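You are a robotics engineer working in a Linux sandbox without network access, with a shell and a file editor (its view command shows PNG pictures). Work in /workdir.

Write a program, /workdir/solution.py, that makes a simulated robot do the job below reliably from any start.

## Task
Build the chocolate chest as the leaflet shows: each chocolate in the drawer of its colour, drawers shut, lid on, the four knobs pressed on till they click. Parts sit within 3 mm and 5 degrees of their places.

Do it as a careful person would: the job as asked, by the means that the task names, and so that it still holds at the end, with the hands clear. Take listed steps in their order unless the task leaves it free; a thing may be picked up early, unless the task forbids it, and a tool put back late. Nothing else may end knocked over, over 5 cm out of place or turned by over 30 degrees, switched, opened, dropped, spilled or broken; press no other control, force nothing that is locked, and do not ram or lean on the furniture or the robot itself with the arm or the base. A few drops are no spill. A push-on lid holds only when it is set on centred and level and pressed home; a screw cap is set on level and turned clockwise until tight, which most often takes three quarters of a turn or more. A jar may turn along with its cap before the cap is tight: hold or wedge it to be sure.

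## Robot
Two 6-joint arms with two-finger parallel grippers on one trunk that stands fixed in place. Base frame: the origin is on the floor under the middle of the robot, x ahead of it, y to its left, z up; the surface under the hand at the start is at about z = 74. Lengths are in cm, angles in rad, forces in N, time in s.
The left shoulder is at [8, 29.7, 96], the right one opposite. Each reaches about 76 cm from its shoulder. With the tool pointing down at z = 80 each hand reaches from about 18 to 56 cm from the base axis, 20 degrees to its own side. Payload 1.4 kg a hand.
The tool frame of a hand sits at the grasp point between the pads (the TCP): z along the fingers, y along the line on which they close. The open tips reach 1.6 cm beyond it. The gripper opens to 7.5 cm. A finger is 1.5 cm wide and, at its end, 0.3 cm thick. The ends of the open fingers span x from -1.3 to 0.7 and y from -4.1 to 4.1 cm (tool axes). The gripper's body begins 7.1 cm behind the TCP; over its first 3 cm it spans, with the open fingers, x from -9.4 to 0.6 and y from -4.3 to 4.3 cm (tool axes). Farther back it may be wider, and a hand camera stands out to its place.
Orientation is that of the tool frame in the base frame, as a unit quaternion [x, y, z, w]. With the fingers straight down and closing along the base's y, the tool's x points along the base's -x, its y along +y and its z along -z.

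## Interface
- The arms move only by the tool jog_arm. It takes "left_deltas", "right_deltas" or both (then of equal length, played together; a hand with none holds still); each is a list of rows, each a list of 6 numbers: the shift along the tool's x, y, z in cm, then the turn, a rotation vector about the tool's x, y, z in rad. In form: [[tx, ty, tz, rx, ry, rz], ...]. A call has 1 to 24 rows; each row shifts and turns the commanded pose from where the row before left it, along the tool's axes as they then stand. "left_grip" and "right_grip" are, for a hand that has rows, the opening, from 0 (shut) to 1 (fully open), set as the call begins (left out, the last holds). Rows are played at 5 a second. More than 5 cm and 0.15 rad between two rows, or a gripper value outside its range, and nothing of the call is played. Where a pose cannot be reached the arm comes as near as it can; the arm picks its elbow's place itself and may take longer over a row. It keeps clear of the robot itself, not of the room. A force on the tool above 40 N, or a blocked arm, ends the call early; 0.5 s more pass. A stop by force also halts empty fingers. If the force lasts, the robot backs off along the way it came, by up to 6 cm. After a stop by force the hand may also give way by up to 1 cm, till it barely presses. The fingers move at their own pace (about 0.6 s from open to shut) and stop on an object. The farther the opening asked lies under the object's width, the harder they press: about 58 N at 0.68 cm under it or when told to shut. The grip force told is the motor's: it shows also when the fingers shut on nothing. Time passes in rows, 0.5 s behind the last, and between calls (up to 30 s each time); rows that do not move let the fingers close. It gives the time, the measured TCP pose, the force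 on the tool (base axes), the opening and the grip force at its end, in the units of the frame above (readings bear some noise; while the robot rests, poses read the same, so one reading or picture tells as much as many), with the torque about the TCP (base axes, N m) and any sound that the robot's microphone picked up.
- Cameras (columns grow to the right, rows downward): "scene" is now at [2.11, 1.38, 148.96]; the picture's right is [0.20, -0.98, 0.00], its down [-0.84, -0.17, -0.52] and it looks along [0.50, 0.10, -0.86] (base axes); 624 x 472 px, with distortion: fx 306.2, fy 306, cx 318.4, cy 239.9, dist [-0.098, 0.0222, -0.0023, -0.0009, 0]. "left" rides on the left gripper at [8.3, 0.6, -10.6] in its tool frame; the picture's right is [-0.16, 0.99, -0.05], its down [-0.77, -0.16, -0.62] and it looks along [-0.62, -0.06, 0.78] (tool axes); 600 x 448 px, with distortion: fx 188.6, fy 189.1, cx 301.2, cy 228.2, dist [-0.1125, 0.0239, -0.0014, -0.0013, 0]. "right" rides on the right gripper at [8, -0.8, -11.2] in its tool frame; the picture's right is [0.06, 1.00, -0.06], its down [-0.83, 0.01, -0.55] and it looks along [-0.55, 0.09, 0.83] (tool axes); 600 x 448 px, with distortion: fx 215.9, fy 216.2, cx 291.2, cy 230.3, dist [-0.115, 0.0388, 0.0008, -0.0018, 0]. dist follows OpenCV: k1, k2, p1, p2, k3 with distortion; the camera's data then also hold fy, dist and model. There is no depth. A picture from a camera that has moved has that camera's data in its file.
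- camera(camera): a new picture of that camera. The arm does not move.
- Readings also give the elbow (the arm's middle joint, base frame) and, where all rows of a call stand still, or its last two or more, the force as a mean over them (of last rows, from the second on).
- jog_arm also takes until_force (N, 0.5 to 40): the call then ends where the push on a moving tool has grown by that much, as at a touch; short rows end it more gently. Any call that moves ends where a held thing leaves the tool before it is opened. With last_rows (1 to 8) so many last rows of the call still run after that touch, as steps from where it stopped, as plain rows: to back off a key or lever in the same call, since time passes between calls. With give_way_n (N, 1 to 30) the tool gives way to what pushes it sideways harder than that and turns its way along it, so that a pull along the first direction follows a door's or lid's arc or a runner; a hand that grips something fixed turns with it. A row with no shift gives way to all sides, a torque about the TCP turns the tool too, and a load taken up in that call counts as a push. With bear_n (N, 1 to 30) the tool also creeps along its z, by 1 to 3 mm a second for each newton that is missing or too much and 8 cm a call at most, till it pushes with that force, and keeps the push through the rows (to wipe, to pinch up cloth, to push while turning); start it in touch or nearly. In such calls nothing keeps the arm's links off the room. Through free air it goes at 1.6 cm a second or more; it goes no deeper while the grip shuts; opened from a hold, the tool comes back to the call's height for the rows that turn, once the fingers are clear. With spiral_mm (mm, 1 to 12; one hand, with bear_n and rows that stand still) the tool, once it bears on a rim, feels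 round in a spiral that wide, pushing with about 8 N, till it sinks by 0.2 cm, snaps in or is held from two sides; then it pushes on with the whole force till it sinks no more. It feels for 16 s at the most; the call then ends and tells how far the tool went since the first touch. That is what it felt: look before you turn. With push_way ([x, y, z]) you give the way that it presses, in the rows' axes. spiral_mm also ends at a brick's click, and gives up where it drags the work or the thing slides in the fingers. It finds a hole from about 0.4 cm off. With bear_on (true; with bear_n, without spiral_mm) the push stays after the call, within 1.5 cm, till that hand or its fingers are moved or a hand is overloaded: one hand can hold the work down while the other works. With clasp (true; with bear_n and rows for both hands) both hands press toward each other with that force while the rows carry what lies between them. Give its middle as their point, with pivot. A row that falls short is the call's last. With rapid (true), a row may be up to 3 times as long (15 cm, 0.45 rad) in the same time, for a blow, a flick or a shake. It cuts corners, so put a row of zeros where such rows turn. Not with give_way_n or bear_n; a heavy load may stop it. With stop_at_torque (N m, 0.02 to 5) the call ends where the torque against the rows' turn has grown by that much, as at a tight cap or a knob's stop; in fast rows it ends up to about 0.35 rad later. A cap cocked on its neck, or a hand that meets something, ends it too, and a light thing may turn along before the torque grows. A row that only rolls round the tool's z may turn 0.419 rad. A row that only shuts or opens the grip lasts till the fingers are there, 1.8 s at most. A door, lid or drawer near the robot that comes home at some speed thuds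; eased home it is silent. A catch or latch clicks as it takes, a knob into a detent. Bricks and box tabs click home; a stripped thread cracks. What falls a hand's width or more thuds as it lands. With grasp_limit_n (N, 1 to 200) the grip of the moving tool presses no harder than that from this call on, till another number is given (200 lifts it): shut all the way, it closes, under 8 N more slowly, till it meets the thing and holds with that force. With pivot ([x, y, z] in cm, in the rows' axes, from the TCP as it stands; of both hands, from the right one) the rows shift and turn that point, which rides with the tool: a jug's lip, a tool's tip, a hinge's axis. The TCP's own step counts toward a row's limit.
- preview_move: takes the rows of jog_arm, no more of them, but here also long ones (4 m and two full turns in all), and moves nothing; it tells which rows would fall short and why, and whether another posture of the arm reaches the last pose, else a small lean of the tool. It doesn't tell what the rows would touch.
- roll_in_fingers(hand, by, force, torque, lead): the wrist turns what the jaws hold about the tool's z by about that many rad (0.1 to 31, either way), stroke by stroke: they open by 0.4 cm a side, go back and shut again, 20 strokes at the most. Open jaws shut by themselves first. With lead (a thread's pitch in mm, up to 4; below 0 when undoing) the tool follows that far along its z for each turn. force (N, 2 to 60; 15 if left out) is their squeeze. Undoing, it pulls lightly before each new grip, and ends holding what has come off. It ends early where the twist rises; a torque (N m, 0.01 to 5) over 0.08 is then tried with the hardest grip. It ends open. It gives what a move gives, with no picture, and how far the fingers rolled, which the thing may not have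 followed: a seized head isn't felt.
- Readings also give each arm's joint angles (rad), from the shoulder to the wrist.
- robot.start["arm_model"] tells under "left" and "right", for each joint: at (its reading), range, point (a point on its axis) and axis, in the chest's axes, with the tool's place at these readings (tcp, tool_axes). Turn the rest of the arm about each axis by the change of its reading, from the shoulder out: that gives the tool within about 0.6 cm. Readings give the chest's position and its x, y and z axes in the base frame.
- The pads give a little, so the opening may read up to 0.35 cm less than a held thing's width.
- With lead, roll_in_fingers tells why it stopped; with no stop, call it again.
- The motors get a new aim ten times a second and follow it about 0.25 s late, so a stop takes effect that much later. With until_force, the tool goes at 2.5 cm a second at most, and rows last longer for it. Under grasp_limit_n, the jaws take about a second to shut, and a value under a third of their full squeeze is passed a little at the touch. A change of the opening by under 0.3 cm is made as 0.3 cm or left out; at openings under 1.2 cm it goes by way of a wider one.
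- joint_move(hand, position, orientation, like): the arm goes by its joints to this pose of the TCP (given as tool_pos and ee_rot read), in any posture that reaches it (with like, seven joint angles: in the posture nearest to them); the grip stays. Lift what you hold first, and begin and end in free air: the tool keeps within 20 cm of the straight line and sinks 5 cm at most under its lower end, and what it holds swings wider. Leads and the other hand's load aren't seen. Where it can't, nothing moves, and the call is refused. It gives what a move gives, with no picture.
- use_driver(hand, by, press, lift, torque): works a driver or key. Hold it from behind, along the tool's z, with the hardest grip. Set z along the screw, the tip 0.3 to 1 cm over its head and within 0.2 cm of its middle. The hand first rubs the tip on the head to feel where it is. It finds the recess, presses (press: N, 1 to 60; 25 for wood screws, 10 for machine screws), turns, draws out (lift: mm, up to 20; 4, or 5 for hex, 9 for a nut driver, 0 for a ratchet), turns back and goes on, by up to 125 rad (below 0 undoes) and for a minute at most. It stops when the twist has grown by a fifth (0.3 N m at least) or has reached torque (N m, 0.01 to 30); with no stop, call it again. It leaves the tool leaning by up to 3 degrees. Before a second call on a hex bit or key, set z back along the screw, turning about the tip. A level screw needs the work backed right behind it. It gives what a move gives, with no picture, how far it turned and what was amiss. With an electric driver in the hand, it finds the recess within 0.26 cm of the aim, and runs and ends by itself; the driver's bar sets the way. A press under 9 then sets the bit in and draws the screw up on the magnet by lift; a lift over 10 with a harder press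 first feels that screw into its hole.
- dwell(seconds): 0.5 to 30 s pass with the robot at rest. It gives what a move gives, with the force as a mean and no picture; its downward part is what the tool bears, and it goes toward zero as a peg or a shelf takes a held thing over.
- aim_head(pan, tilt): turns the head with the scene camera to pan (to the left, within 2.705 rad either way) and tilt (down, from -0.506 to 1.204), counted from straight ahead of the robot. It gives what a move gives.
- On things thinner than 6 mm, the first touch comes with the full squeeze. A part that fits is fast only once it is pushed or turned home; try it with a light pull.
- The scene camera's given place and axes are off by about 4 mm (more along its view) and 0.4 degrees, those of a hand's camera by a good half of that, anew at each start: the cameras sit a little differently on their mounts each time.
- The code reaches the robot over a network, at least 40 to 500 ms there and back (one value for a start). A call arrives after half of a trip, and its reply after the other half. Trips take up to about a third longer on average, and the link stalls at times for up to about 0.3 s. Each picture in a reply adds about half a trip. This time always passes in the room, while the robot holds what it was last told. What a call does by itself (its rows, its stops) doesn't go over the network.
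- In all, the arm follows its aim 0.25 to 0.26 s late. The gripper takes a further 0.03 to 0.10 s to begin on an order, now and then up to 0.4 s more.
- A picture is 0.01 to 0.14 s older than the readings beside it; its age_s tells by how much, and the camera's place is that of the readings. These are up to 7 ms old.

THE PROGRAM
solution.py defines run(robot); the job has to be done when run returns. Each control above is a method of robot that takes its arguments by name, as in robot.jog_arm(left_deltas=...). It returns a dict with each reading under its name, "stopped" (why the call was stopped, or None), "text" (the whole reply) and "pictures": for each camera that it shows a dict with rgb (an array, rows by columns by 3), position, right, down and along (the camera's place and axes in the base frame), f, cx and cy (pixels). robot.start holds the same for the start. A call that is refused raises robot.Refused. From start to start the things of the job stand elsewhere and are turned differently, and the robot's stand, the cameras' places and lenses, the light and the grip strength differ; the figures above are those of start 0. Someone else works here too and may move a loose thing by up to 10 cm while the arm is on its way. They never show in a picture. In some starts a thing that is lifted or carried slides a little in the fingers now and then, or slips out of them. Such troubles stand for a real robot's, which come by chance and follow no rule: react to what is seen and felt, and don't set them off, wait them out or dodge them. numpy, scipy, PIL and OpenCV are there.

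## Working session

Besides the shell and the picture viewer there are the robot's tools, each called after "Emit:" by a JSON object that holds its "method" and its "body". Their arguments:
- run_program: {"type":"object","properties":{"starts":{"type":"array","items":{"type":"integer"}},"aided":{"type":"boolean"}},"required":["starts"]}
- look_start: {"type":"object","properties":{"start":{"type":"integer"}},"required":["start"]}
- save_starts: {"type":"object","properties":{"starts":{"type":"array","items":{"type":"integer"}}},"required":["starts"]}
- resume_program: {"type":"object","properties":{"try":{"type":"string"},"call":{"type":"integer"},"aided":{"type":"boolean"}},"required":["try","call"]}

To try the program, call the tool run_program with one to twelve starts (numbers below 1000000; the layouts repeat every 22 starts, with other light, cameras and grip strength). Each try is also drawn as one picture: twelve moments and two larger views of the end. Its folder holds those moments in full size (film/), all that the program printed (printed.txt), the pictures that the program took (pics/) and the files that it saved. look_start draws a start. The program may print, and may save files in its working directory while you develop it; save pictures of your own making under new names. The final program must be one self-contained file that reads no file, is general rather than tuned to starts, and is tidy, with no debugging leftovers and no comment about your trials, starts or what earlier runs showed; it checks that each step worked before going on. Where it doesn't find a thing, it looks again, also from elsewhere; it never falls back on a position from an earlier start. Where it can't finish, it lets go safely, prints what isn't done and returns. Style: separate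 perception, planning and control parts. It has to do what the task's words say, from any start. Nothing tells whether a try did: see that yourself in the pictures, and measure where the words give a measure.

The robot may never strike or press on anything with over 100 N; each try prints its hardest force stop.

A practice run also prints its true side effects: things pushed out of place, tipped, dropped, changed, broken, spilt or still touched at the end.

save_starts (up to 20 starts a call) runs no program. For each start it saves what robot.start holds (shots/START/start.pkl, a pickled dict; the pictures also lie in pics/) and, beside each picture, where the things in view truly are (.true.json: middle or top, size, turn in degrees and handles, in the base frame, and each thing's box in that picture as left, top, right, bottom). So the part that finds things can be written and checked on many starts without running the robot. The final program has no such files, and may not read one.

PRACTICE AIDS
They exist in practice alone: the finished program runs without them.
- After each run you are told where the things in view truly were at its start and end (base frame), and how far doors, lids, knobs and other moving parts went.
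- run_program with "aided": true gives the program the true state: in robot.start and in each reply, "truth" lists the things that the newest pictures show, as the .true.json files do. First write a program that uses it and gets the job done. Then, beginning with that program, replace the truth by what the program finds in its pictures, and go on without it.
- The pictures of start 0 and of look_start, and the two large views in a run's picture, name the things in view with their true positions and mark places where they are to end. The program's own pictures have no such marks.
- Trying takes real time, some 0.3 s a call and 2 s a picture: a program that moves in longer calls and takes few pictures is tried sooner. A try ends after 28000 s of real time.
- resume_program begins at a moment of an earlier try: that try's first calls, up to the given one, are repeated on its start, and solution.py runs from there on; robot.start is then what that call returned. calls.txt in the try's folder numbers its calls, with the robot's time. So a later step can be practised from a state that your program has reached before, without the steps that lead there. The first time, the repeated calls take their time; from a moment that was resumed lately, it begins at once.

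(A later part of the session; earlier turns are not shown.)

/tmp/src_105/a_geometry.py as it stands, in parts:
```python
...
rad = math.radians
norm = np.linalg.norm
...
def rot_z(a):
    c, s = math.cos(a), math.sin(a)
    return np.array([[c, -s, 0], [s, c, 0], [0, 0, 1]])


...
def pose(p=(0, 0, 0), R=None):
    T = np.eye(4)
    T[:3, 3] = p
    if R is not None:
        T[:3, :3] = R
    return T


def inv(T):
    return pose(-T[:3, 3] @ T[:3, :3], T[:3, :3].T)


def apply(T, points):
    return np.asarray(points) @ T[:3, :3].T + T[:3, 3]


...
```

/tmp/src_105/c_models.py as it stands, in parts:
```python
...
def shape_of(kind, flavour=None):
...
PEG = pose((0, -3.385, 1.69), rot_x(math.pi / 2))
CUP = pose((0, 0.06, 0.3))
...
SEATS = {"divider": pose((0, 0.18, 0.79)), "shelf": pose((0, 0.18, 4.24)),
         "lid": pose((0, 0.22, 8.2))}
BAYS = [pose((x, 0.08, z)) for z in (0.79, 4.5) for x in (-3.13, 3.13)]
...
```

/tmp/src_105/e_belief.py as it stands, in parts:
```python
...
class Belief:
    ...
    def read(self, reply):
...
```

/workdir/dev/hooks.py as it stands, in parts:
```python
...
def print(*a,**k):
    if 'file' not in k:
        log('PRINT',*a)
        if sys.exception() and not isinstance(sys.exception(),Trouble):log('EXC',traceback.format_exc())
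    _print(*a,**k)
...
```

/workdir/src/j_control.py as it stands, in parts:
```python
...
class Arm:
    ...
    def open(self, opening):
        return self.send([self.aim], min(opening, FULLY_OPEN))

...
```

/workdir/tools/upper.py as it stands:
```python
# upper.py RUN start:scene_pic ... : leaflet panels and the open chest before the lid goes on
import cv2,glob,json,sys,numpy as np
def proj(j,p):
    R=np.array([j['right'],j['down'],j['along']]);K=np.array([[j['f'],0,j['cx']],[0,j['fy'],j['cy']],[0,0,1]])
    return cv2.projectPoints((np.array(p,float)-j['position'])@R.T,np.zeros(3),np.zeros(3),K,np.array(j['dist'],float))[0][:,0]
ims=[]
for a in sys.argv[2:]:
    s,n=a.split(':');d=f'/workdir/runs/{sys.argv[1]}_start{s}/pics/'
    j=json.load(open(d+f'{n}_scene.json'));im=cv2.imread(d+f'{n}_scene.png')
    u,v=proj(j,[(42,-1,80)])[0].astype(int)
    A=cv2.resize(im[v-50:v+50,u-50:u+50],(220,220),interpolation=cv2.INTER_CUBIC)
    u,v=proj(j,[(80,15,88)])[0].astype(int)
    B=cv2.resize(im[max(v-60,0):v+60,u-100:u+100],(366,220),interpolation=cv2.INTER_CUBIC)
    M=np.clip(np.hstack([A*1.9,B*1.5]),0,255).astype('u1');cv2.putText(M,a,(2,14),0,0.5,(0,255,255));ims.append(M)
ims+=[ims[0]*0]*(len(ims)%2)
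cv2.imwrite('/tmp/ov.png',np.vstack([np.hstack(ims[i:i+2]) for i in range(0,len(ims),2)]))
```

Emit:
{"method": "run_program", "body": {"starts": [533,534,535,536,537,538,539,540,541,542]}}

```text
start 533: the program ran to its end; ended at 1178 s after 843 calls; force stops 0; side effects: none; picture: runs/111_start533/film.png
truly, at the start (base frame, cm): chest carcass middle [36.3, 15.3, 78.7], turned -139.0 degrees; gold divider middle [58.5, 48.0, 76.8], turned -5.0 degrees; white shelf insert middle [36.1, 38.1, 76.3], turned 89.0 degrees; gold bow lid middle [33.4, -16.5, 76.1], turned 21.0 degrees; green paper drawer middle [54.3, 24.8, 76.1], turned -102.0 degrees; green foil chocolate middle [55.8, -24.5, 75.6], turned -173.0 degrees; blue paper drawer middle [57.9, 32.9, 76.1], turned 94.0 degrees; blue foil chocolate middle [51.3, 3.4, 75.6], turned 130.0 degrees; purple paper drawer middle [44.8, 28.4, 76.1], turned -95.0 degrees; purple foil chocolate middle [58.6, 17.7, 75.6], turned -78.0 degrees; red paper drawer middle [46.5, 37.0, 76.1], turned 112.0 degrees; red foil chocolate middle [54.8, -14.6, 75.6], turned -143.0 degrees; gold drawer knob middle [55.7, 3.5, 75.5], turned 41.0 degrees; gold drawer knob middle [44.6, -5.3, 75.5], turned 93.0 degrees; gold drawer knob middle [38.2, -8.1, 75.5], turned -60.0 degrees; gold drawer knob middle [25.3, 0.6, 75.5], turned 146.0 degrees
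truly, at the end (base frame, cm): chest carcass middle [44.5, 7.1, 78.7], turned -119.0 degrees; gold divider middle [44.7, 7.0, 77.0], turned -119.0 degrees; white shelf insert middle [44.7, 6.9, 80.3], turned 61.0 degrees; gold bow lid middle [44.6, 7.0, 83.6], turned 61.0 degrees; green paper drawer middle [45.8, 9.7, 76.9], turned -119.0 degrees; green foil chocolate middle [46.0, 9.6, 76.7], turned 169.0 degrees; blue paper drawer middle [42.9, 4.5, 76.9], turned -119.0 degrees; blue foil chocolate middle [43.3, 4.4, 76.7], turned -148.0 degrees; purple paper drawer middle [45.7, 9.7, 80.3], turned -119.0 degrees; red paper drawer middle [43.0, 4.6, 80.3], turned -119.0 degrees; gold drawer knob middle [42.6, 11.5, 76.9], turned -119.0 degrees; gold drawer knob middle [42.5, 11.5, 80.3], turned -119.0 degrees; gold drawer knob middle [39.7, 6.4, 80.3], turned 61.0 degrees; gold drawer knob middle [39.7, 6.3, 76.9], turned 61.0 degrees
The chest is built.

start 534: the program ran to its end; ended at 1741 s after 1064 calls; force stops 0; side effects: none; picture: runs/111_start534/film.png
truly, at the start (base frame, cm): chest carcass middle [53.9, -4.5, 79.4], turned -174.0 degrees; gold divider middle [58.7, 32.5, 77.1], turned -7.0 degrees; white shelf insert middle [29.0, 39.0, 76.7], turned -124.0 degrees; gold bow lid middle [49.2, -38.9, 76.4], turned 112.0 degrees; red paper drawer middle [40.5, 14.5, 76.4], turned -109.0 degrees; red foil chocolate middle [30.4, -28.1, 75.9], turned -35.0 degrees; purple paper drawer middle [55.1, 11.0, 76.4], turned -116.0 degrees; purple foil chocolate middle [35.2, -3.4, 75.9], turned -59.0 degrees; green paper drawer middle [70.8, 16.5, 76.4], turned -116.0 degrees; green foil chocolate middle [28.6, -15.6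, 75.9], turned -41.0 degrees; blue paper drawer middle [42.9, 24.1, 76.4], turned -58.0 degrees; blue foil chocolate middle [38.8, -7.9, 75.9], turned 104.0 degrees; gold drawer knob middle [53.0, -19.0, 75.7], turned -54.0 degrees; gold drawer knob middle [45.4, -20.4, 75.7], turned 120.0 degrees; gold drawer knob middle [47.9, 10.2, 75.7], turned 159.0 degrees; gold drawer knob middle [42.0, 0.9, 75.7], turned -68.0 degrees
truly, at the end (base frame, cm): chest carcass middle [41.6, -2.0, 79.4], turned -132.0 degrees; gold divider middle [41.8, -2.1, 77.3], turned -132.0 degrees; white shelf insert middle [41.8, -2.2, 81.1], turned -132.0 degrees; gold bow lid middle [41.8, -2.1, 84.8], turned 49.0 degrees; red paper drawer middle [43.7, 0.6, 77.2], turned -132.0 degrees; red foil chocolate middle [44.0, 0.3, 77.0], turned -94.0 degrees; purple paper drawer middle [39.3, -4.2, 77.2], turned -131.0 degrees; purple foil chocolate middle [39.6, -4.5, 77.0], turned -37.0 degrees; green paper drawer middle [43.6, 0.5, 81.2], turned -132.0 degrees; blue paper drawer middle [39.4, -4.3, 81.2], turned -132.0 degrees; gold drawer knob middle [40.5, 3.4, 77.2], turned -132.0 degrees; gold drawer knob middle [36.2, -1.5, 81.1], turned 48.0 degrees; gold drawer knob middle [36.2, -1.5, 77.2], turned 49.0 degrees; gold drawer knob middle [40.5, 3.2, 81.1], turned 48.0 degrees
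The chest is built.

start 535: the program ran to its end; ended at 1351 s after 892 calls; force stops 0; side effects: none; picture: runs/111_start535/film.png
truly, at the start (base frame, cm): chest carcass middle [52.0, 2.1, 77.9], turned -84.0 degrees; gold divider middle [55.8, 44.7, 75.8], turned 6.0 degrees; white shelf insert middle [39.9, 48.0, 75.3], turned -94.0 degrees; gold bow lid middle [52.5, -20.0, 75.0], turned 136.0 degrees; green paper drawer middle [46.7, 20.3, 75.1], turned -91.0 degrees; green foil chocolate middle [64.5, -17.7, 74.5], turned 70.0 degrees; purple paper drawer middle [50.3, 31.9, 75.1], turned -61.0 degrees; purple foil chocolate middle [67.0, 25.5, 74.5], turned -118.0 degrees; red paper drawer middle [37.2, 26.2, 75.1], turned -71.0 degrees; red foil chocolate middle [55.3, 27.6, 74.5], turned -19.0 degrees; blue paper drawer middle [57.6, 19.6, 75.1], turned -61.0 degrees; blue foil chocolate middle [72.0, -5.8, 74.5], turned -136.0 degrees; gold drawer knob middle [42.7, 0.0, 74.3], turned -146.0 degrees; gold drawer knob middle [63.2, 6.2, 74.3], turned 38.0 degrees; gold drawer knob middle [60.4, 10.6, 74.3], turned -90.0 degrees; gold drawer knob middle [45.9, 11.7, 74.3], turned -17.0 degrees
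truly, at the end (base frame, cm): chest carcass middle [42.2, -2.1, 77.9], turned -131.0 degrees; gold divider middle [42.3, -2.3, 76.0], turned -131.0 degrees; white shelf insert middle [42.4, -2.3, 79.6], turned -131.0 degrees; gold bow lid middle [42.3, -2.2, 83.2], turned 49.0 degrees; green paper drawer middle [44.1, 0.3, 75.9], turned -131.0 degrees; green foil chocolate middle [44.2, 0.2, 75.7], turned -4.0 degrees; purple paper drawer middle [39.9, -4.5, 75.9], turned -131.0 degrees; purple foil chocolate middle [40.1, -4.7, 75.7], turned -169.0 degrees; red paper drawer middle [44.1, 0.4, 79.7], turned -131.0 degrees; blue paper drawer middle [40.0, -4.4, 79.7], turned -131.0 degrees; gold drawer knob middle [36.9, -1.7, 79.7], turned -131.0 degrees; gold drawer knob middle [41.0, 3.0, 79.7], turned -131.0 degrees; gold drawer knob middle [41.0, 3.0, 75.9], turned -131.0 degrees; gold drawer knob middle [36.8, -1.8, 75.9], turned -131.0 degrees
The chest is built.

start 536: the program ran to its end; ended at 1673 s after 1100 calls; force stops 0; side effects: none; picture: runs/111_start536/film.png
truly, at the start (base frame, cm): chest carcass middle [51.1, -15.2, 78.8], turned -117.0 degrees; gold divider middle [55.1, 36.9, 76.8], turned -2.0 degrees; white shelf insert middle [27.1, 27.9, 76.4], turned -121.0 degrees; gold bow lid middle [40.0, -32.9, 76.1], turned -95.0 degrees; green paper drawer middle [46.3, 18.7, 76.1], turned 97.0 degrees; green foil chocolate middle [33.3, 4.8, 75.7], turned 107.0 degrees; red paper drawer middle [56.0, 25.2, 76.1], turned 71.0 degrees; red foil chocolate middle [60.2, 17.0, 75.7], turned 125.0 degrees; blue paper drawer middle [45.1, 28.3, 76.1], turned -95.0 degrees; blue foil chocolate middle [41.3,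 -0.2, 75.7], turned 28.0 degrees; purple paper drawer middle [47.6, 9.9, 76.1], turned -96.0 degrees; purple foil chocolate middle [56.2, -1.1, 75.7], turned 138.0 degrees; gold drawer knob middle [48.6, 1.1, 75.5], turned -130.0 degrees; gold drawer knob middle [37.6, -2.8, 75.5], turned -11.0 degrees; gold drawer knob middle [59.6, 10.2, 75.5], turned 17.0 degrees; gold drawer knob middle [51.2, -38.0, 75.5], turned -136.0 degrees
truly, at the end (base frame, cm): chest carcass middle [39.9, -4.4, 78.8], turned -134.0 degrees; gold divider middle [40.0, -4.5, 77.0], turned -134.0 degrees; white shelf insert middle [40.0, -4.6, 80.4], turned -134.0 degrees; gold bow lid middle [39.9, -4.5, 83.7], turned -134.0 degrees; green paper drawer middle [41.8, -2.1, 76.9], turned -134.0 degrees; green foil chocolate middle [42.0, -2.3, 76.7], turned 11.0 degrees; red paper drawer middle [37.7, -6.4, 76.9], turned -134.0 degrees; red foil chocolate middle [38.0, -6.7, 76.7], turned 172.0 degrees; blue paper drawer middle [41.7, -2.2, 80.4], turned -133.0 degrees; purple paper drawer middle [37.7, -6.4, 80.4], turned -134.0 degrees; gold drawer knob middle [39.1, 0.5, 76.9], turned -134.0 degrees; gold drawer knob middle [34.9, -3.8, 80.4], turned 46.0 degrees; gold drawer knob middle [35.0, -3.8, 76.9], turned 46.0 degrees; gold drawer knob middle [39.0, 0.4, 80.4], turned -133.0 degrees
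Setback: the green drawer has slipped out.
Setback: the knob has slipped out.
The chest is built.

start 537: the program ran to its end; ended at 1745 s after 1294 calls; force stops 0; side effects: none; picture: runs/111_start537/film.png
truly, at the start (base frame, cm): chest carcass middle [24.2, 38.6, 77.1], turned -24.0 degrees; gold divider middle [44.4, 60.2, 75.2], turned 12.0 degrees; white shelf insert middle [24.0, 56.2, 74.7], turned -59.0 degrees; gold bow lid middle [46.9, -6.6, 74.5], turned -84.0 degrees; green paper drawer middle [49.2, 51.7, 74.5], turned -105.0 degrees; green foil chocolate middle [49.6, 10.6, 74.0], turned -150.0 degrees; purple paper drawer middle [40.1, 34.9, 74.5], turned 84.0 degrees; purple foil chocolate middle [36.7, 17.4, 74.0], turned 30.0 degrees; red paper drawer middle [36.8, 46.2, 74.5], turned -82.0 degrees; red foil chocolate middle [60.5, 8.9, 74.0], turned 27.0 degrees; blue paper drawer middle [47.4, 40.1, 74.5], turned 106.0 degrees; blue foil chocolate middle [28.9, 7.5, 74.0], turned -121.0 degrees; gold drawer knob middle [55.0, -4.7, 73.9], turned 157.0 degrees; gold drawer knob middle [31.0, 23.0, 73.9], turned 49.0 degrees; gold drawer knob middle [46.6, 27.1, 73.9], turned 67.0 degrees; gold drawer knob middle [44.8, -17.6, 73.9], turned 66.0 degrees
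truly, at the end (base frame, cm): chest carcass middle [44.2, -3.5, 77.1], turned -134.0 degrees; gold divider middle [44.4, -3.7, 75.4], turned -134.0 degrees; white shelf insert middle [44.3, -3.6, 78.7], turned -134.0 degrees; gold bow lid middle [44.4, -3.6, 82.0], turned 47.0 degrees; green paper drawer middle [46.2, -1.3, 75.3], turned -134.0 degrees; green foil chocolate middle [46.3, -1.5, 75.1], turned 106.0 degrees; purple paper drawer middle [42.0, -5.4, 75.3], turned -134.0 degrees; purple foil chocolate middle [42.1, -5.5, 75.1], turned 93.0 degrees; red paper drawer middle [46.1, -1.3, 78.7], turned -134.0 degrees; blue paper drawer middle [42.1, -5.5, 78.7], turned -134.0 degrees; gold drawer knob middle [43.4, 1.3, 78.7], turned -134.0 degrees; gold drawer knob middle [43.5, 1.3, 75.3], turned 46.0 degrees; gold drawer knob middle [39.3, -2.9, 75.3], turned 46.0 degrees; gold drawer knob middle [39.4, -2.9, 78.7], turned -134.0 degrees
Setback: the knob does not go in.
The chest is built.

start 538: the program ran to its end; ended at 1928 s after 1214 calls; force stops 0; side effects: none; picture: runs/111_start538/film.png
truly, at the start (base frame, cm): chest carcass middle [57.0, 9.8, 78.2], turned 129.0 degrees; gold divider middle [52.1, 54.7, 75.9], turned 5.0 degrees; white shelf insert middle [42.3, 55.9, 75.5], turned 37.0 degrees; gold bow lid middle [51.9, -12.9, 75.2], turned -80.0 degrees; blue paper drawer middle [57.8, 35.1, 75.2], turned 62.0 degrees; blue foil chocolate middle [31.6, -3.9, 74.7], turned -35.0 degrees; green paper drawer middle [37.8, 41.3, 75.2], turned 115.0 degrees; green foil chocolate middle [70.2, -1.1, 74.7], turned -95.0 degrees; purple paper drawer middle [62.8, 26.6, 75.2], turned -92.0 degrees; purple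 foil chocolate middle [45.4, 6.5, 74.7], turned 160.0 degrees; red paper drawer middle [49.5, 25.0, 75.2], turned -90.0 degrees; red foil chocolate middle [60.0, -8.8, 74.7], turned 101.0 degrees; gold drawer knob middle [32.1, -7.8, 74.5], turned 1.0 degrees; gold drawer knob middle [34.8, 28.6, 74.5], turned -85.0 degrees; gold drawer knob middle [33.2, 23.1, 74.5], turned 38.0 degrees; gold drawer knob middle [60.3, -25.1, 74.5], turned -59.0 degrees
truly, at the end (base frame, cm): chest carcass middle [44.6, 1.5, 78.2], turned -122.0 degrees; gold divider middle [44.8, 1.4, 76.2], turned -122.0 degrees; white shelf insert middle [44.7, 1.4, 79.9], turned -122.0 degrees; gold bow lid middle [44.7, 1.5, 83.7], turned -122.0 degrees; blue paper drawer middle [46.2, 4.4, 76.1], turned -122.0 degrees; blue foil chocolate middle [46.3, 4.3, 75.9], turned -92.0 degrees; green paper drawer middle [42.7, -1.2, 76.1], turned -122.0 degrees; green foil chocolate middle [42.9, -1.4, 75.9], turned -61.0 degrees; purple paper drawer middle [46.2, 4.3, 80.0], turned -122.0 degrees; red paper drawer middle [42.7, -1.2, 80.0], turned -122.0 degrees; gold drawer knob middle [39.1, 1.1, 80.0], turned -122.0 degrees; gold drawer knob middle [39.1, 1.1, 76.1], turned -122.0 degrees; gold drawer knob middle [42.6, 6.7, 76.1], turned -122.0 degrees; gold drawer knob middle [42.6, 6.6, 80.0], turned -122.0 degrees
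Setback: the knob does not go in.
The chest is built.

start 539: the program ran to its end; ended at 1603 s after 1146 calls; force stops 0; side effects: blue sweet broken; picture: runs/111_start539/film.png
truly, at the start (base frame, cm): chest carcass middle [39.1, 16.7, 79.4], turned -106.0 degrees; gold divider middle [62.3, 39.9, 77.2], turned -5.0 degrees; white shelf insert middle [44.6, 44.3, 76.7], turned -111.0 degrees; gold bow lid middle [54.8, -27.4, 76.4], turned -129.0 degrees; blue paper drawer middle [57.3, 31.9, 76.4], turned 102.0 degrees; blue foil chocolate middle [36.0, -5.8, 75.9], turned 46.0 degrees; green paper drawer middle [54.6, 19.3, 76.4], turned 92.0 degrees; green foil chocolate middle [44.4, -5.9, 75.9], turned 88.0 degrees; purple paper drawer middle [64.9, 17.9, 76.4], turned -110.0 degrees; purple foil chocolate middle [61.5, -1.2, 75.9], turned 45.0 degrees; red paper drawer middle [42.2, 29.6, 76.4], turned -92.0 degrees; red foil chocolate middle [51.2, 12.1, 75.9], turned 105.0 degrees; gold drawer knob middle [56.0, -6.9, 75.7], turned -114.0 degrees; gold drawer knob middle [48.5, 7.8, 75.7], turned -151.0 degrees; gold drawer knob middle [49.1, -6.9, 75.7], turned -47.0 degrees; gold drawer knob middle [65.9, -11.7, 75.7], turned -130.0 degrees
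truly, at the end (base frame, cm): chest carcass middle [43.0, -3.3, 79.4], turned -130.0 degrees; gold divider middle [43.2, -3.4, 77.4], turned -130.0 degrees; white shelf insert middle [43.2, -3.5, 81.1], turned -130.0 degrees; gold bow lid middle [43.2, -3.6, 84.9], turned -130.0 degrees; blue paper drawer middle [44.9, -0.5, 77.3], turned -130.0 degrees; blue foil chocolate middle [45.0, -0.7, 77.1], turned -31.0 degrees; green paper drawer middle [40.8, -5.6, 77.3], turned -130.0 degrees; green foil chocolate middle [41.2, -5.8, 77.1], turned 98.0 degrees; purple paper drawer middle [45.0, -0.7, 81.2], turned -131.0 degrees; red paper drawer middle [40.8, -5.7, 81.2], turned -130.0 degrees; gold drawer knob middle [41.8, 2.0, 81.2], turned -130.0 degrees; gold drawer knob middle [37.6, -2.9, 77.3], turned 50.0 degrees; gold drawer knob middle [37.6, -3.0, 81.2], turned -130.0 degrees; gold drawer knob middle [41.6, 2.2, 77.3], turned 50.0 degrees
Setback: the blue chocolate has slipped out.
Setback: the knob has slipped out.
The chest is built.

start 540: the program ran to its end; ended at 1449 s after 909 calls; force stops 0; side effects: none; picture: runs/111_start540/film.png
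truly, at the start (base frame, cm): chest carcass middle [45.9, 18.0, 77.9], turned -79.0 degrees; gold divider middle [47.8, 52.2, 75.9], turned 13.0 degrees; white shelf insert middle [19.8, 42.4, 75.5], turned 16.0 degrees; gold bow lid middle [54.0, -20.9, 75.2], turned 70.0 degrees; green paper drawer middle [38.1, 41.6, 75.3], turned -111.0 degrees; green foil chocolate middle [56.3, -4.5, 74.8], turned 55.0 degrees; purple paper drawer middle [63.5, 24.9, 75.3], turned -90.0 degrees; purple foil chocolate middle [60.4, 4.6, 74.8], turned 91.0 degrees; red paper drawer middle [55.4, 42.4, 75.3], turned -89.0 degrees; red foil chocolate middle [61.7, 8.5, 74.8], turned -103.0 degrees; blue paper drawer middle [45.1, 34.3, 75.3], turned -79.0 degrees; blue foil chocolate middle [58.8, 35.3, 74.8], turned 129.0 degrees; gold drawer knob middle [47.4, 0.1, 74.6], turned -150.0 degrees; gold drawer knob middle [60.4, 16.7, 74.6], turned 100.0 degrees; gold drawer knob middle [37.7, 17.8, 74.6], turned -138.0 degrees; gold drawer knob middle [51.7, 5.8, 74.6], turned -77.0 degrees
truly, at the end (base frame, cm): chest carcass middle [42.3, -2.5, 77.9], turned -131.0 degrees; gold divider middle [42.4, -2.7, 76.1], turned -131.0 degrees; white shelf insert middle [42.4, -2.7, 79.5], turned -131.0 degrees; gold bow lid middle [42.4, -2.8, 82.8], turned 49.0 degrees; green paper drawer middle [44.1, -0.2, 76.0], turned -131.0 degrees; green foil chocolate middle [44.4, -0.5, 75.8], turned -19.0 degrees; purple paper drawer middle [40.2, -4.6, 76.0], turned -131.0 degrees; purple foil chocolate middle [40.3, -4.8, 75.8], turned 162.0 degrees; red paper drawer middle [44.0, -0.3, 79.5], turned -131.0 degrees; blue paper drawer middle [40.2, -4.7, 79.5], turned -131.0 degrees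; gold drawer knob middle [37.4, -2.2, 76.0], turned -131.0 degrees; gold drawer knob middle [37.4, -2.2, 79.5], turned -131.0 degrees; gold drawer knob middle [41.3, 2.2, 76.0], turned 49.0 degrees; gold drawer knob middle [41.2, 2.1, 79.5], turned -131.0 degrees
The chest is built.

start 541: the program ran to its end; ended at 1403 s after 914 calls; force stops 0; side effects: none; picture: runs/111_start541/film.png
truly, at the start (base frame, cm): chest carcass middle [47.7, 22.9, 78.9], turned 129.0 degrees; gold divider middle [45.4, 59.7, 76.9], turned 8.0 degrees; white shelf insert middle [24.1, 56.6, 76.5], turned -38.0 degrees; gold bow lid middle [48.7, -15.7, 76.2], turned 174.0 degrees; blue paper drawer middle [40.9, 38.9, 76.2], turned 54.0 degrees; blue foil chocolate middle [35.8, 18.6, 75.8], turned -132.0 degrees; green paper drawer middle [46.7, 52.1, 76.2], turned -80.0 degrees; green foil chocolate middle [46.5, 12.2, 75.8], turned -47.0 degrees; purple paper drawer middle [28.3, 32.3, 76.2], turned 137.0 degrees; purple foil chocolate middle [59.6, -3.7, 75.8], turned -134.0 degrees; red paper drawer middle [52.6, 39.0, 76.2], turned -68.0 degrees; red foil chocolate middle [59.9, 15.0, 75.8], turned -102.0 degrees; gold drawer knob middle [50.9, 6.0, 75.6], turned 119.0 degrees; gold drawer knob middle [51.4, 9.5, 75.6], turned -38.0 degrees; gold drawer knob middle [48.1, -0.1, 75.6], turned 142.0 degrees; gold drawer knob middle [56.9, 34.0, 75.6], turned -147.0 degrees
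truly, at the end (base frame, cm): chest carcass middle [41.1, -2.3, 78.9], turned -132.0 degrees; gold divider middle [41.3, -2.5, 77.1], turned -132.0 degrees; white shelf insert middle [41.3, -2.5, 80.5], turned -132.0 degrees; gold bow lid middle [41.4, -2.5, 83.8], turned 48.0 degrees; blue paper drawer middle [42.9, -0.1, 77.0], turned -132.0 degrees; green paper drawer middle [39.1, -4.4, 77.0], turned -132.0 degrees; purple paper drawer middle [43.0, -0.1, 80.5], turned -132.0 degrees; red paper drawer middle [39.1, -4.4, 80.5], turned -132.0 degrees; gold drawer knob middle [36.3, -1.9, 80.5], turned 48.0 degrees; gold drawer knob middle [40.2, 2.5, 80.5], turned -132.0 degrees; gold drawer knob middle [40.1, 2.4, 77.0], turned -132.0 degrees; gold drawer knob middle [36.3, -1.9, 77.0], turned -132.0 degrees
The chest is built.

start 542: the program ran to its end; ended at 1642 s after 987 calls; force stops 0; side effects: none; picture: runs/111_start542/film.png
truly, at the start (base frame, cm): chest carcass middle [54.8, 22.9, 77.7], turned 16.0 degrees; gold divider middle [44.8, 54.7, 75.7], turned 12.0 degrees; white shelf insert middle [24.2, 45.3, 75.2], turned -124.0 degrees; gold bow lid middle [58.7, -18.1, 74.9], turned -5.0 degrees; green paper drawer middle [51.5, 46.0, 75.0], turned -70.0 degrees; green foil chocolate middle [46.8, -2.6, 74.5], turned -80.0 degrees; purple paper drawer middle [53.1, 34.2, 75.0], turned -59.0 degrees; purple foil chocolate middle [40.1, -8.3, 74.5], turned -45.0 degrees; red paper drawer middle [37.6, 43.4, 75.0], turned -49.0 degrees; red foil chocolate middle [59.2, 12.5, 74.5], turned -108.0 degrees; blue paper drawer middle [37.3, 28.0, 75.0], turned -107.0 degrees; blue foil chocolate middle [36.9,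 7.9, 74.5], turned 144.0 degrees; gold drawer knob middle [41.0, 17.3, 74.3], turned -147.0 degrees; gold drawer knob middle [42.7, 10.3, 74.3], turned 68.0 degrees; gold drawer knob middle [62.6, -1.5, 74.3], turned 152.0 degrees; gold drawer knob middle [64.2, 4.0, 74.3], turned -159.0 degrees
truly, at the end (base frame, cm): chest carcass middle [40.5, -3.8, 77.7], turned -134.0 degrees; gold divider middle [40.7, -4.0, 75.9], turned -135.0 degrees; white shelf insert middle [40.6, -4.0, 79.3], turned -134.0 degrees; gold bow lid middle [40.7, -3.8, 82.8], turned 46.0 degrees; green paper drawer middle [42.5, -1.5, 75.8], turned -134.0 degrees; green foil chocolate middle [42.7, -1.7, 75.6], turned -143.0 degrees; purple paper drawer middle [38.3, -5.8, 75.8], turned -134.0 degrees; purple foil chocolate middle [38.6, -6.1, 75.6], turned -39.0 degrees; red paper drawer middle [42.4, -1.6, 79.4], turned -134.0 degrees; blue paper drawer middle [38.3, -5.8, 79.4], turned -134.0 degrees; gold drawer knob middle [35.5, -3.1, 79.4], turned 46.0 degrees; gold drawer knob middle [39.7, 1.2, 75.8], turned 46.0 degrees; gold drawer knob middle [39.6, 1.1, 79.4], turned -134.0 degrees; gold drawer knob middle [35.5, -3.1, 75.8], turned 46.0 degrees
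The chest is built.
```

```bash
cd /workdir && cp solution.py final_111.py && md5sum solution.py && for s in 533 534 535 536 537 538 539 540 541 542; do echo -n "$s: "; ls runs/111_start$s/pics/ | grep scene.png | tail -12 | sed 's/_scene.png//' | tr '\n' ' '; echo; done; ls runs/111_start539
```

```text
3f7a2be0f5bc44dc9eeb463cd14448a3  solution.py
533: 318 392 441 508 549 599 643 678 725 773 824 888 
534: 318 394 439 529 575 627 702 743 796 831 889 977 
535: 351 424 468 517 566 642 681 712 755 831 874 939 
536: 366 427 507 554 632 674 722 788 825 861 926 993 
537: 173 253 394 441 482 557 631 689 736 804 845 997 
538: 308 382 472 521 559 619 669 763 816 850 897 970 
539: 557 604 641 689 740 775 841 867 900 948 994 995 
540: 365 434 505 562 608 668 739 771 819 867 915 959 
541: 402 443 480 524 590 652 715 754 798 861 909 952 
542: 382 423 474 536 589 643 683 753 791 868 920 963 
calls.txt
film
film.png
pics
printed.txt
solution.py
```

```bash
cd /workdir && sed -n 2215,2470p solution.py
```

```text
FRICTION = np.array([4, 1, 6, 6, 6, 5]) / 1000
SHOULDER_FRICTION_BY_LOAD = 0.0014
STOP_SCATTER = np.array([1.0, 1.5, 2.0, 2.0, 2.2, 2.0]) / 1000
RUN_UP = np.array([0, 12, -13, 14, 12, 12]) / 1000
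STIFFNESS = np.array([80, 80, 80, 10, 10, 10]) * 100
FULL_SQUEEZE, LIGHT_SQUEEZE = 200, 1.5
LEAST_JAW_STEP = 0.31
JOINT_SETS = np.array(list(itertools.product((0.0, 1.0), repeat=6)))


class Trouble(Exception):
    """A step did not work out; it may be tried again."""


class Missing(Trouble):
    """A part has been looked for everywhere in vain."""


class Link:
    """The robot's controls, with an ear for clicks and for word that an arm touches something."""

    def __init__(self, robot):
        self.robot, self.clicks, self.leaning = robot, 0, False

    def call(self, control, **arguments):
        try:
            reply = getattr(self.robot, control)(**arguments)
        except self.robot.Refused as refusal:
            raise Trouble(f"{control} is refused: {refusal}") from refusal
        self.clicks += any(line.startswith("heard") and ("snap" in line or "click" in line)
                           for line in reply["text"].splitlines())
        self.leaning = "leant on" in reply["text"]
        return reply


def gauge(tool, points, axes, tolerance):
    """The matrix that turns a shift and turn of the tool into errors of points that it carries.

    The errors are taken along `axes`, in units of `tolerance` (for all, by axis or by point).
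    """
    return np.vstack([np.c_[axes.T, -axes.T @ skew(point - tool[:3, 3])] / allowed[:, None]
                      for point, allowed in zip(points, np.broadcast_to(tolerance, points.shape))]
                     + [np.eye(6)[3:] / 0.06])


def tool_gauge(tool, tolerance):
    return gauge(tool, apply(tool, [(0, -2, 1), (0, 2, 1), (-1, 0, -1)]), np.eye(3), tolerance)


def play(aims, **options):
    """Play motor aims, given for one arm or both, as rows; False if the robot stopped early."""
    link, belief = next((arm.link, arm.belief) for arm in aims)
    rows = {arm.hand + "_deltas": arm.rows(aims[arm]) for arm in aims}
    gaps = {arm: arm.gap for arm in aims}
    reply = link.call("jog_arm", **rows, **options)
    belief.read(reply)
    for arm in aims:
        arm.aim = arm.q if reply["stopped"] else aims[arm][-1]
        pressed = abs(arm.aim - arm.q) > 0.003
        belief.arms[arm.hand].play[pressed] = np.sign(arm.aim - arm.q)[pressed]
    if reply["stopped"]:
        for arm in aims:
            arm.restate()
        for arm in aims:
            if arm.holding() and "left the tool" in reply["stopped"]:
                arm.check_slip(gaps[arm])
    return not reply["stopped"]


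def clasp(rest, forces):
    """Let arms push with given forces, without leaving their `rest` postures."""
    goals = {arm: q + jacobian(arm.hand, q)[:3].T @ forces[arm] / STIFFNESS for arm, q in rest.items()}
    count = max(len(arm.steps(arm.aim, goal, 0.8)) for arm, goal in goals.items())
    return play({arm: [*np.linspace(arm.aim, goal, min(count, 22) + 1)[1:], goal]
                 for arm, goal in goals.items()})


class Arm:
    """One arm. It keeps the commanded pose, and learns how far each joint stops short of it."""

    def __init__(self, link, belief, hand):
        self.link, self.belief, self.hand = link, belief, hand
        self.aim, self.grasp = self.q, None
        self.bias, self.friction, self.way = np.zeros(6), FRICTION.copy(), np.zeros(6)
        self.restate()

    @property
    def q(self):
        return self.belief.arms[self.hand].q

    @property
    def gap(self):
        return self.belief.arms[self.hand].gap

    @property
    def squeeze(self):
        return self.belief.arms[self.hand].squeeze

    @property
    def tool(self):
        return self.belief.pose(self.hand)

    def holding(self):
        return next((part for part in self.belief.parts if part.parent == self.hand), None)

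    def check_slip(self, former_gap):
        """The robot may report a slip while the jaws still press on the part; they decide."""
        if self.gap < max(former_gap - 0.3, 0.3) or self.squeeze < 0.5:
            part = self.holding()
            self.belief.lose(part)
            self.open(max(self.gap, 0) + 0.5)
            raise Trouble(f"the {part.name} has slipped out")

    def restate(self):
        """Set the commanded pose outright, so that program and robot agree on it."""
        T = forward(self.hand, np.clip(self.aim, JOINT_LOW + 0.01, JOINT_HIGH - 0.01))
        with suppress(Trouble):
            self.belief.read(self.link.call(
                "joint_move", hand=self.hand, position=T[:3, 3].tolist(),
                orientation=Rotation.from_matrix(T[:3, :3]).as_quat().tolist()))

    def relax(self):
        """Drop what is left of the last command, and with it any push."""
        if self.send(self.steps(self.aim, self.q, 3.0)):
            self.restate()

    def rows(self, aims):
        poses = [forward(self.hand, q) for q in [self.aim, *aims]]
        return [untwist(inv(a) @ b).tolist() for a, b in zip(poses, poses[1:])]

    def send(self, aims, opening=None, **options):
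        if opening is not None:
            options[self.hand + "_grip"] = float(np.clip(opening / FULLY_OPEN, 0, 1))
        return all(play({self: aims[first:first + 24]}, **options) for first in range(0, len(aims), 24))

    def steps(self, start, goal, step):
        """Even steps of the joints, each within `step` cm and the turn that a row allows."""
        for count in itertools.count(int(abs(goal - start).max() / 0.14) + 1):
            aims = np.linspace(start, goal, count + 1)
            poses = [forward(self.hand, q) for q in aims]
            if (np.array([separation(a, b) for a, b in zip(poses, poses[1:])]) < (step, 0.13)).all():
                return list(aims[1:])

    def sweep(self, postures, opening=None, step=3.2):
        """Pass through postures; if the robot stops on the way, go on more slowly."""
        for number, posture_ in enumerate(postures, 1):
            for slower in (1, 2, 3):
                aims = self.steps(self.aim, posture_, step / slower)
                if number == len(postures):
                    aims[-1:] = [posture_ + ([self.aim, *aims][-2] - posture_) * k for k in (0.3, 0, 0)]
                if self.send(aims, opening):
                    break
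            else:
                return False
        return self.arrived()

    def arrived(self):
        """The robot holds back from its own body without a word; the readings tell."""
        there = abs(self.aim - self.q).max() < 0.06 and not self.link.leaning
        if not there:
            self.relax()
        return there

    def travel(self, q, opening=None):
        """Go to a posture by a clear way. The jaws change their opening once they have room."""
        if abs(q - self.q).max() > 0.3:
            self.restate()
        held = [part for part in self.belief.located() if part.root().parent == self.hand]
        back = inv(self.tool)
        room = Room(self.belief, self.hand, dict.fromkeys(held))
        load = [(part.shape, back @ self.belief.pose(part)) for part in held]
        gaps = [self.gap] if opening is None or abs(opening - self.gap) < 0.3 else [self.gap, opening]
        for _ in range(3):
            if room.clearance(self.q, gaps[-1]) < room.clearance(self.q, gaps[0], limit=0.5):
                self.withdraw(Z)
        return self.sweep(room.route(self.q, q, gaps, load), opening)

    def shut(self, squeeze, opening=0):
        return self.send([self.aim], opening, grasp_limit_n=squeeze)

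    def shut_lightly(self, width):
        """Take hold of a frail thing; False if the fingers meet nothing.

        Jaws that are told to shut press hard for a moment, whatever the limit. So they make one
        slow step that ends at about the thing's width, again and again till they feel it.
        """
        least = width - 0.35
        while width > least:
            for spare in (1.15, LEAST_JAW_STEP - 0.02):
                self.shut(FULL_SQUEEZE, width + spare)
            if self.gap > width + 0.1:
                self.shut(LIGHT_SQUEEZE, self.gap - LEAST_JAW_STEP)
                if self.squeeze > LIGHT_SQUEEZE:
                    return True
            width = min(width - 0.01, self.gap + 0.01)
        return False

    def open(self, opening):
        return self.send([self.aim], min(opening, FULLY_OPEN))

    def motors(self, T):
        """Motor angles that truly bring the tool to T, with all known errors taken out."""
        q = self.belief.motors_for(self.hand, T, -0.02)
        if q is None:
            return None
        return q + self.belief[self.hand, "offset"] - self.belief.joint_error(self.hand, q)

    def lead(self, way):
        """How far the aim of each joint must be ahead of it to move it that way."""
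        load = abs(gravity_torques(self.hand, self.q)) * np.eye(6)[1]
        return self.bias + way * (self.friction + SHOULDER_FRICTION_BY_LOAD * load)

    def follow(self, moves, **options):
        """Turn the joints by each row of `moves` in turn, leading them by friction and play."""
        belief, taken_up = self.belief, self.belief.arms[self.hand].play
        way, furthest, aims = np.zeros(6), np.zeros(6), []
        for move in moves:
            turning = abs(move - furthest) > np.where(way == 0, 1e-5, 0.002)
            way = np.where(turning, np.sign(move - furthest), way)
            furthest = np.where((move - furthest) * way > 0, move, furthest)
            slack = -belief[self.hand, "play"] * (way - taken_up) * abs(way)
            goal = self.q + move + slack + self.lead(way)
            aims += self.steps(aims[-1] if aims else self.aim, goal, 4.5)
        self.way = way
        return self.send(aims + aims[-1:], **options)

    def glide(self, poses, step=0.6, care=None, **options):
        """Move the tool along straight lines.

        `care` is a gauge of the errors that matter. Joints whose move would add more scatter
        than it removes error stay where they are.
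        """
        path = [U for a, b in zip([self.tool, *poses], poses) for U in straight(a, b, step, 0.1)]
        targets = [self.motors(T) for T in [self.tool, *path]]
        if any(q is None for q in targets):
            return False
        moves = np.array(targets[1:]) - targets[0]
        active, wanted = self.choose_joints(moves, care)
        moves += np.outer(np.linspace(0, 1, len(moves) + 1)[1:], wanted - moves[-1])
        return self.follow(moves * active, **options)

    def withdraw(self, way=None):
        for distance in (3, 2):
            if self.glide([backed_off(self.tool, distance, way)], step=1.0):
                break

    def lift(self, up):
        """Raise the hand; if its load sticks, pull harder by aiming higher."""
        start = self.tool
        for height in (2.5, 3.5, 4.5, 6.0):
            goals = [shifted(start, up * height * share) for share in (1, 0.7, 0.4, 0)]
            self.glide([next((T for T in goals if self.motors(T) is not None), start)])
            if (self.tool[:3, 3] - start[:3, 3]) @ up > 1.0:
                break

    def nudge(self, T, care):
```

```bash
cd /workdir && cat > tools/ends111.py <<'EOF'
import numpy as np,math
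exec(open('/workdir/final_111.py').read())
E={
533:("44.5 7.1 78.7 -119","44.7 7.0 77.0","44.7 6.9 80.3","44.6 7.0 83.6","45.8 9.7 76.9;42.9 4.5 76.9;45.7 9.7 80.3;43.0 4.6 80.3","46.0 9.6 76.7;43.3 4.4 76.7","42.6 11.5 76.9;42.5 11.5 80.3;39.7 6.4 80.3;39.7 6.3 76.9"),
534:("41.6 -2.0 79.4 -132","41.8 -2.1 77.3","41.8 -2.2 81.1","41.8 -2.1 84.8","43.7 0.6 77.2;39.3 -4.2 77.2;43.6 0.5 81.2;39.4 -4.3 81.2","44.0 0.3 77.0;39.6 -4.5 77.0","40.5 3.4 77.2;36.2 -1.5 81.1;36.2 -1.5 77.2;40.5 3.2 81.1"),
535:("42.2 -2.1 77.9 -131","42.3 -2.3 76.0","42.4 -2.3 79.6","42.3 -2.2 83.2","44.1 0.3 75.9;39.9 -4.5 75.9;44.1 0.4 79.7;40.0 -4.4 79.7","44.2 0.2 75.7;40.1 -4.7 75.7","36.9 -1.7 79.7;41.0 3.0 79.7;41.0 3.0 75.9;36.8 -1.8 75.9"),
536:("39.9 -4.4 78.8 -134","40.0 -4.5 77.0","40.0 -4.6 80.4","39.9 -4.5 83.7","41.8 -2.1 76.9;37.7 -6.4 76.9;41.7 -2.2 80.4;37.7 -6.4 80.4","42.0 -2.3 76.7;38.0 -6.7 76.7","39.1 0.5 76.9;34.9 -3.8 80.4;35.0 -3.8 76.9;39.0 0.4 80.4"),
537:("44.2 -3.5 77.1 -134","44.4 -3.7 75.4","44.3 -3.6 78.7","44.4 -3.6 82.0","46.2 -1.3 75.3;42.0 -5.4 75.3;46.1 -1.3 78.7;42.1 -5.5 78.7","46.3 -1.5 75.1;42.1 -5.5 75.1","43.4 1.3 78.7;43.5 1.3 75.3;39.3 -2.9 75.3;39.4 -2.9 78.7"),
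538:("44.6 1.5 78.2 -122","44.8 1.4 76.2","44.7 1.4 79.9","44.7 1.5 83.7","46.2 4.4 76.1;42.7 -1.2 76.1;46.2 4.3 80.0;42.7 -1.2 80.0","46.3 4.3 75.9;42.9 -1.4 75.9","39.1 1.1 80.0;39.1 1.1 76.1;42.6 6.7 76.1;42.6 6.6 80.0"),
539:("43.0 -3.3 79.4 -130","43.2 -3.4 77.4","43.2 -3.5 81.1","43.2 -3.6 84.9","44.9 -0.5 77.3;40.8 -5.6 77.3;45.0 -0.7 81.2;40.8 -5.7 81.2","45.0 -0.7 77.1;41.2 -5.8 77.1","41.8 2.0 81.2;37.6 -2.9 77.3;37.6 -3.0 81.2;41.6 2.2 77.3"),
540:("42.3 -2.5 77.9 -131","42.4 -2.7 76.1","42.4 -2.7 79.5","42.4 -2.8 82.8","44.1 -0.2 76.0;40.2 -4.6 76.0;44.0 -0.3 79.5;40.2 -4.7 79.5","44.4 -0.5 75.8;40.3 -4.8 75.8","37.4 -2.2 76.0;37.4 -2.2 79.5;41.3 2.2 76.0;41.2 2.1 79.5"),
541:("41.1 -2.3 78.9 -132","41.3 -2.5 77.1","41.3 -2.5 80.5","41.4 -2.5 83.8","42.9 -0.1 77.0;39.1 -4.4 77.0;43.0 -0.1 80.5;39.1 -4.4 80.5",None,"36.3 -1.9 80.5;40.2 2.5 80.5;40.1 2.4 77.0;36.3 -1.9 77.0"),
542:("40.5 -3.8 77.7 -134","40.7 -4.0 75.9","40.6 -4.0 79.3","40.7 -3.8 82.8","42.5 -1.5 75.8;38.3 -5.8 75.8;42.4 -1.6 79.4;38.3 -5.8 79.4","42.7 -1.7 75.6;38.6 -6.1 75.6","35.5 -3.1 79.4;39.7 1.2 75.8;39.6 1.1 79.4;35.5 -3.1 75.8")}
P=lambda s:np.array([[float(x) for x in r.split()] for r in s.split(';')])
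for n,(c,dv,sh,ld,dr,ch,kn) in E.items():
    c=P(c)[0];dr=P(dr);k=(P(ld)[0,2]-P(dv)[0,2])/(8.2+1.55-0.79-1.72)
    C=pose(c[:3]-Z*4.52*k,rot_z(rad(c[3])));L=lambda p:apply(inv(C),p)
    w=lambda T,kind,f=None:apply(T,shape_of(kind,f).middle)*k
    e={a:norm(L(P(p)[0])-w(SEATS[a],a)) for a,p in (('divider',dv),('shelf',sh),('lid',ld))}
    e['drawers']=max(norm(L(p)-w(B,'drawer','red')) for p,B in zip(dr,BAYS))
    if ch: e['lower chocs']=max(norm(L(p)-w(B@CUP,'chocolate','red')) for p,B in zip(P(ch),BAYS))
    e['knobs']=max(min(norm(L(p)-w(B@PEG,'knob')) for p in P(kn)) for B in BAYS)
    print(n,'scale %.2f'%k,{a:round(10*float(v),1) for a,v in e.items()})
EOF
python3 tools/ends111.py; python3 tools/upper.py 111 533:643 534:702 535:681 536:674 537:631 538:669 539:775 540:739 541:715 542:683
```

```text
533 scale 0.91 {'divider': 1.5, 'shelf': 1.8, 'lid': 1.5, 'drawers': 2.2, 'lower chocs': 1.8, 'knobs': 1.9}
534 scale 1.04 {'divider': 0.7, 'shelf': 1.0, 'lid': 0.6, 'drawers': 1.5, 'lower chocs': 1.3, 'knobs': 1.4}
535 scale 0.99 {'divider': 1.3, 'shelf': 1.4, 'lid': 1.3, 'drawers': 2.2, 'lower chocs': 2.4, 'knobs': 2.2}
536 scale 0.93 {'divider': 0.7, 'shelf': 1.3, 'lid': 1.6, 'drawers': 1.4, 'lower chocs': 1.3, 'knobs': 1.9}
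537 scale 0.91 {'divider': 1.8, 'shelf': 1.3, 'lid': 1.5, 'drawers': 1.7, 'lower chocs': 2.7, 'knobs': 1.6}
538 scale 1.04 {'divider': 0.9, 'shelf': 0.6, 'lid': 1.7, 'drawers': 1.3, 'lower chocs': 2.1, 'knobs': 1.3}
539 scale 1.04 {'divider': 1.0, 'shelf': 1.0, 'lid': 1.8, 'drawers': 2.2, 'lower chocs': 3.0, 'knobs': 2.4}
540 scale 0.93 {'divider': 1.1, 'shelf': 1.4, 'lid': 1.8, 'drawers': 1.7, 'lower chocs': 2.0, 'knobs': 1.7}
541 scale 0.93 {'divider': 1.3, 'shelf': 1.5, 'lid': 1.7, 'drawers': 1.4, 'knobs': 0.9}
542 scale 0.95 {'divider': 1.6, 'shelf': 1.0, 'lid': 1.9, 'drawers': 1.7, 'lower chocs': 1.3, 'knobs': 1.4}
```

View /tmp/ov.png

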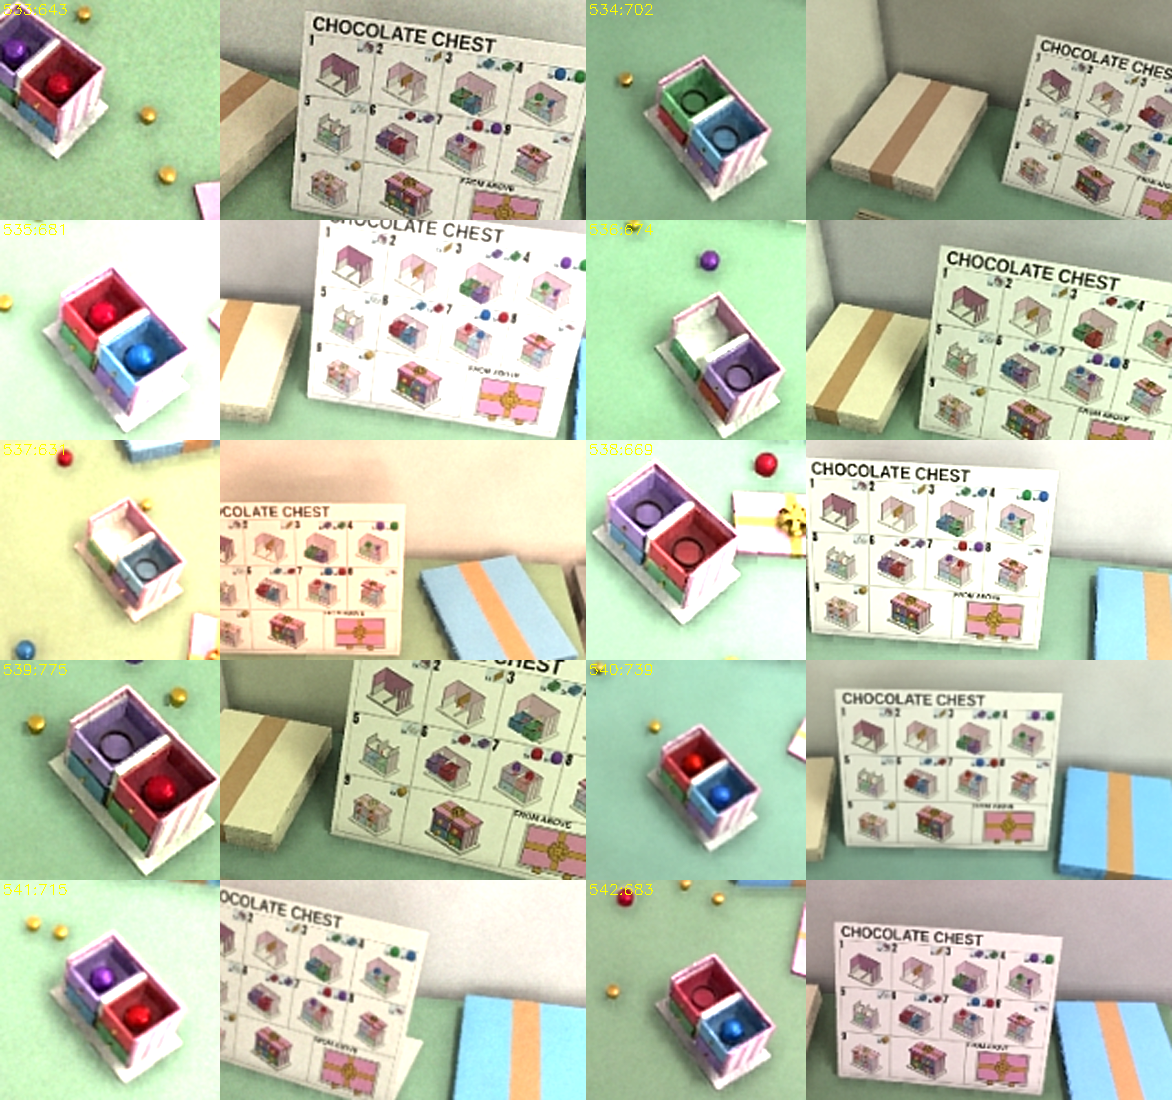

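```bash
cd /workdir && head -c 1500 runs/111_start539/calls.txt; echo; grep -n "grasp_limit_n" runs/111_start539/calls.txt | cut -c1-260 | head -70
```

```text
1 0.8 s joint_move
2 1.6 s joint_move
3 5.6 s jog_arm
4 9.4 s jog_arm
5 10.6 s aim_head
6 10.6 s camera
7 11.9 s aim_head
8 12.0 s camera
9 15.9 s joint_move
10 19.6 s jog_arm
11 19.7 s camera
12 20.7 s joint_move
13 23.8 s jog_arm
14 23.9 s camera
15 24.8 s joint_move
16 27.6 s jog_arm
17 27.7 s camera
18 28.7 s joint_move
19 31.5 s jog_arm
20 31.6 s camera
21 32.6 s joint_move
22 35.2 s jog_arm
23 35.2 s camera
24 36.3 s joint_move
25 40.5 s jog_arm
26 41.2 s joint_move
27 45.4 s jog_arm
28 45.5 s camera
29 46.6 s joint_move
30 49.4 s jog_arm
31 49.5 s camera
32 50.5 s joint_move
33 53.5 s jog_arm
34 53.5 s camera
35 54.5 s joint_move
36 57.3 s jog_arm
37 57.3 s camera
38 58.2 s joint_move
39 61.6 s jog_arm
40 61.7 s camera
41 62.6 s joint_move
42 67.8 s jog_arm
43 67.8 s camera
44 70.0 s joint_move
45 75.6 s jog_arm
46 76.6 s jog_arm
47 76.6 s camera
48 78.3 s jog_arm
49 78.4 s camera
50 80.2 s jog_arm
51 81.8 s jog_arm
52 83.3 s jog_arm
53 84.3 s jog_arm
54 85.3 s jog_arm
55 86.8 s jog_arm
56 88.5 s jog_arm
57 88.6 s camera
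58 89.6 s joint_move
59 90.4 s jog_arm
60 92.4 s jog_arm
61 93.8 s jog_arm
62 93.8 s camera
63 95.4 s jog_arm
64 96.6 s jog_arm
65 97.6 s jog_arm
66 98.9 s jog_arm
67 99.0 s camera
68 100.0 s joint_move
69 104.7 s jog_arm
70 104.7 s camera
71 107.0 s joint_move
72 112.5 s jog_arm
73 112.5 s camera
74 114.2 s jog_arm
75 114.2 s camera
76 116.0 s jog_arm
77 117.6 s jog_arm
78 118.7 s jog_arm
79 119.6 s jog_arm
80 120.4 s jog_arm
81 122.3 s jog_arm
82 123
```

```bash
cd /workdir && ls runs/111_start541/pics | grep scene.png | tr '\n' ' '; echo; ls runs/111_start539/pics | grep scene.png | tr '\n' ' '; python3 tools/upper.py 111 534:796 536:825 537:804 538:816 539:841 542:753 541:443 541:402
```

```text
000_scene.png 008_scene.png 010_scene.png 055_scene.png 087_scene.png 114_scene.png 144_scene.png 240_scene.png 294_scene.png 359_scene.png 402_scene.png 443_scene.png 480_scene.png 524_scene.png 590_scene.png 652_scene.png 715_scene.png 754_scene.png 798_scene.png 861_scene.png 909_scene.png 952_scene.png 
000_scene.png 008_scene.png 010_scene.png 053_scene.png 086_scene.png 1024_scene.png 106_scene.png 107_scene.png 1080_scene.png 1128_scene.png 1196_scene.png 159_scene.png 169_scene.png 201_scene.png 287_scene.png 391_scene.png 469_scene.png 512_scene.png 557_scene.png 604_scene.png 641_scene.png 689_scene.png 740_scene.png 775_scene.png 841_scene.png 867_scene.png 900_scene.png 948_scene.png 994_scene.png 995_scene.png 
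```

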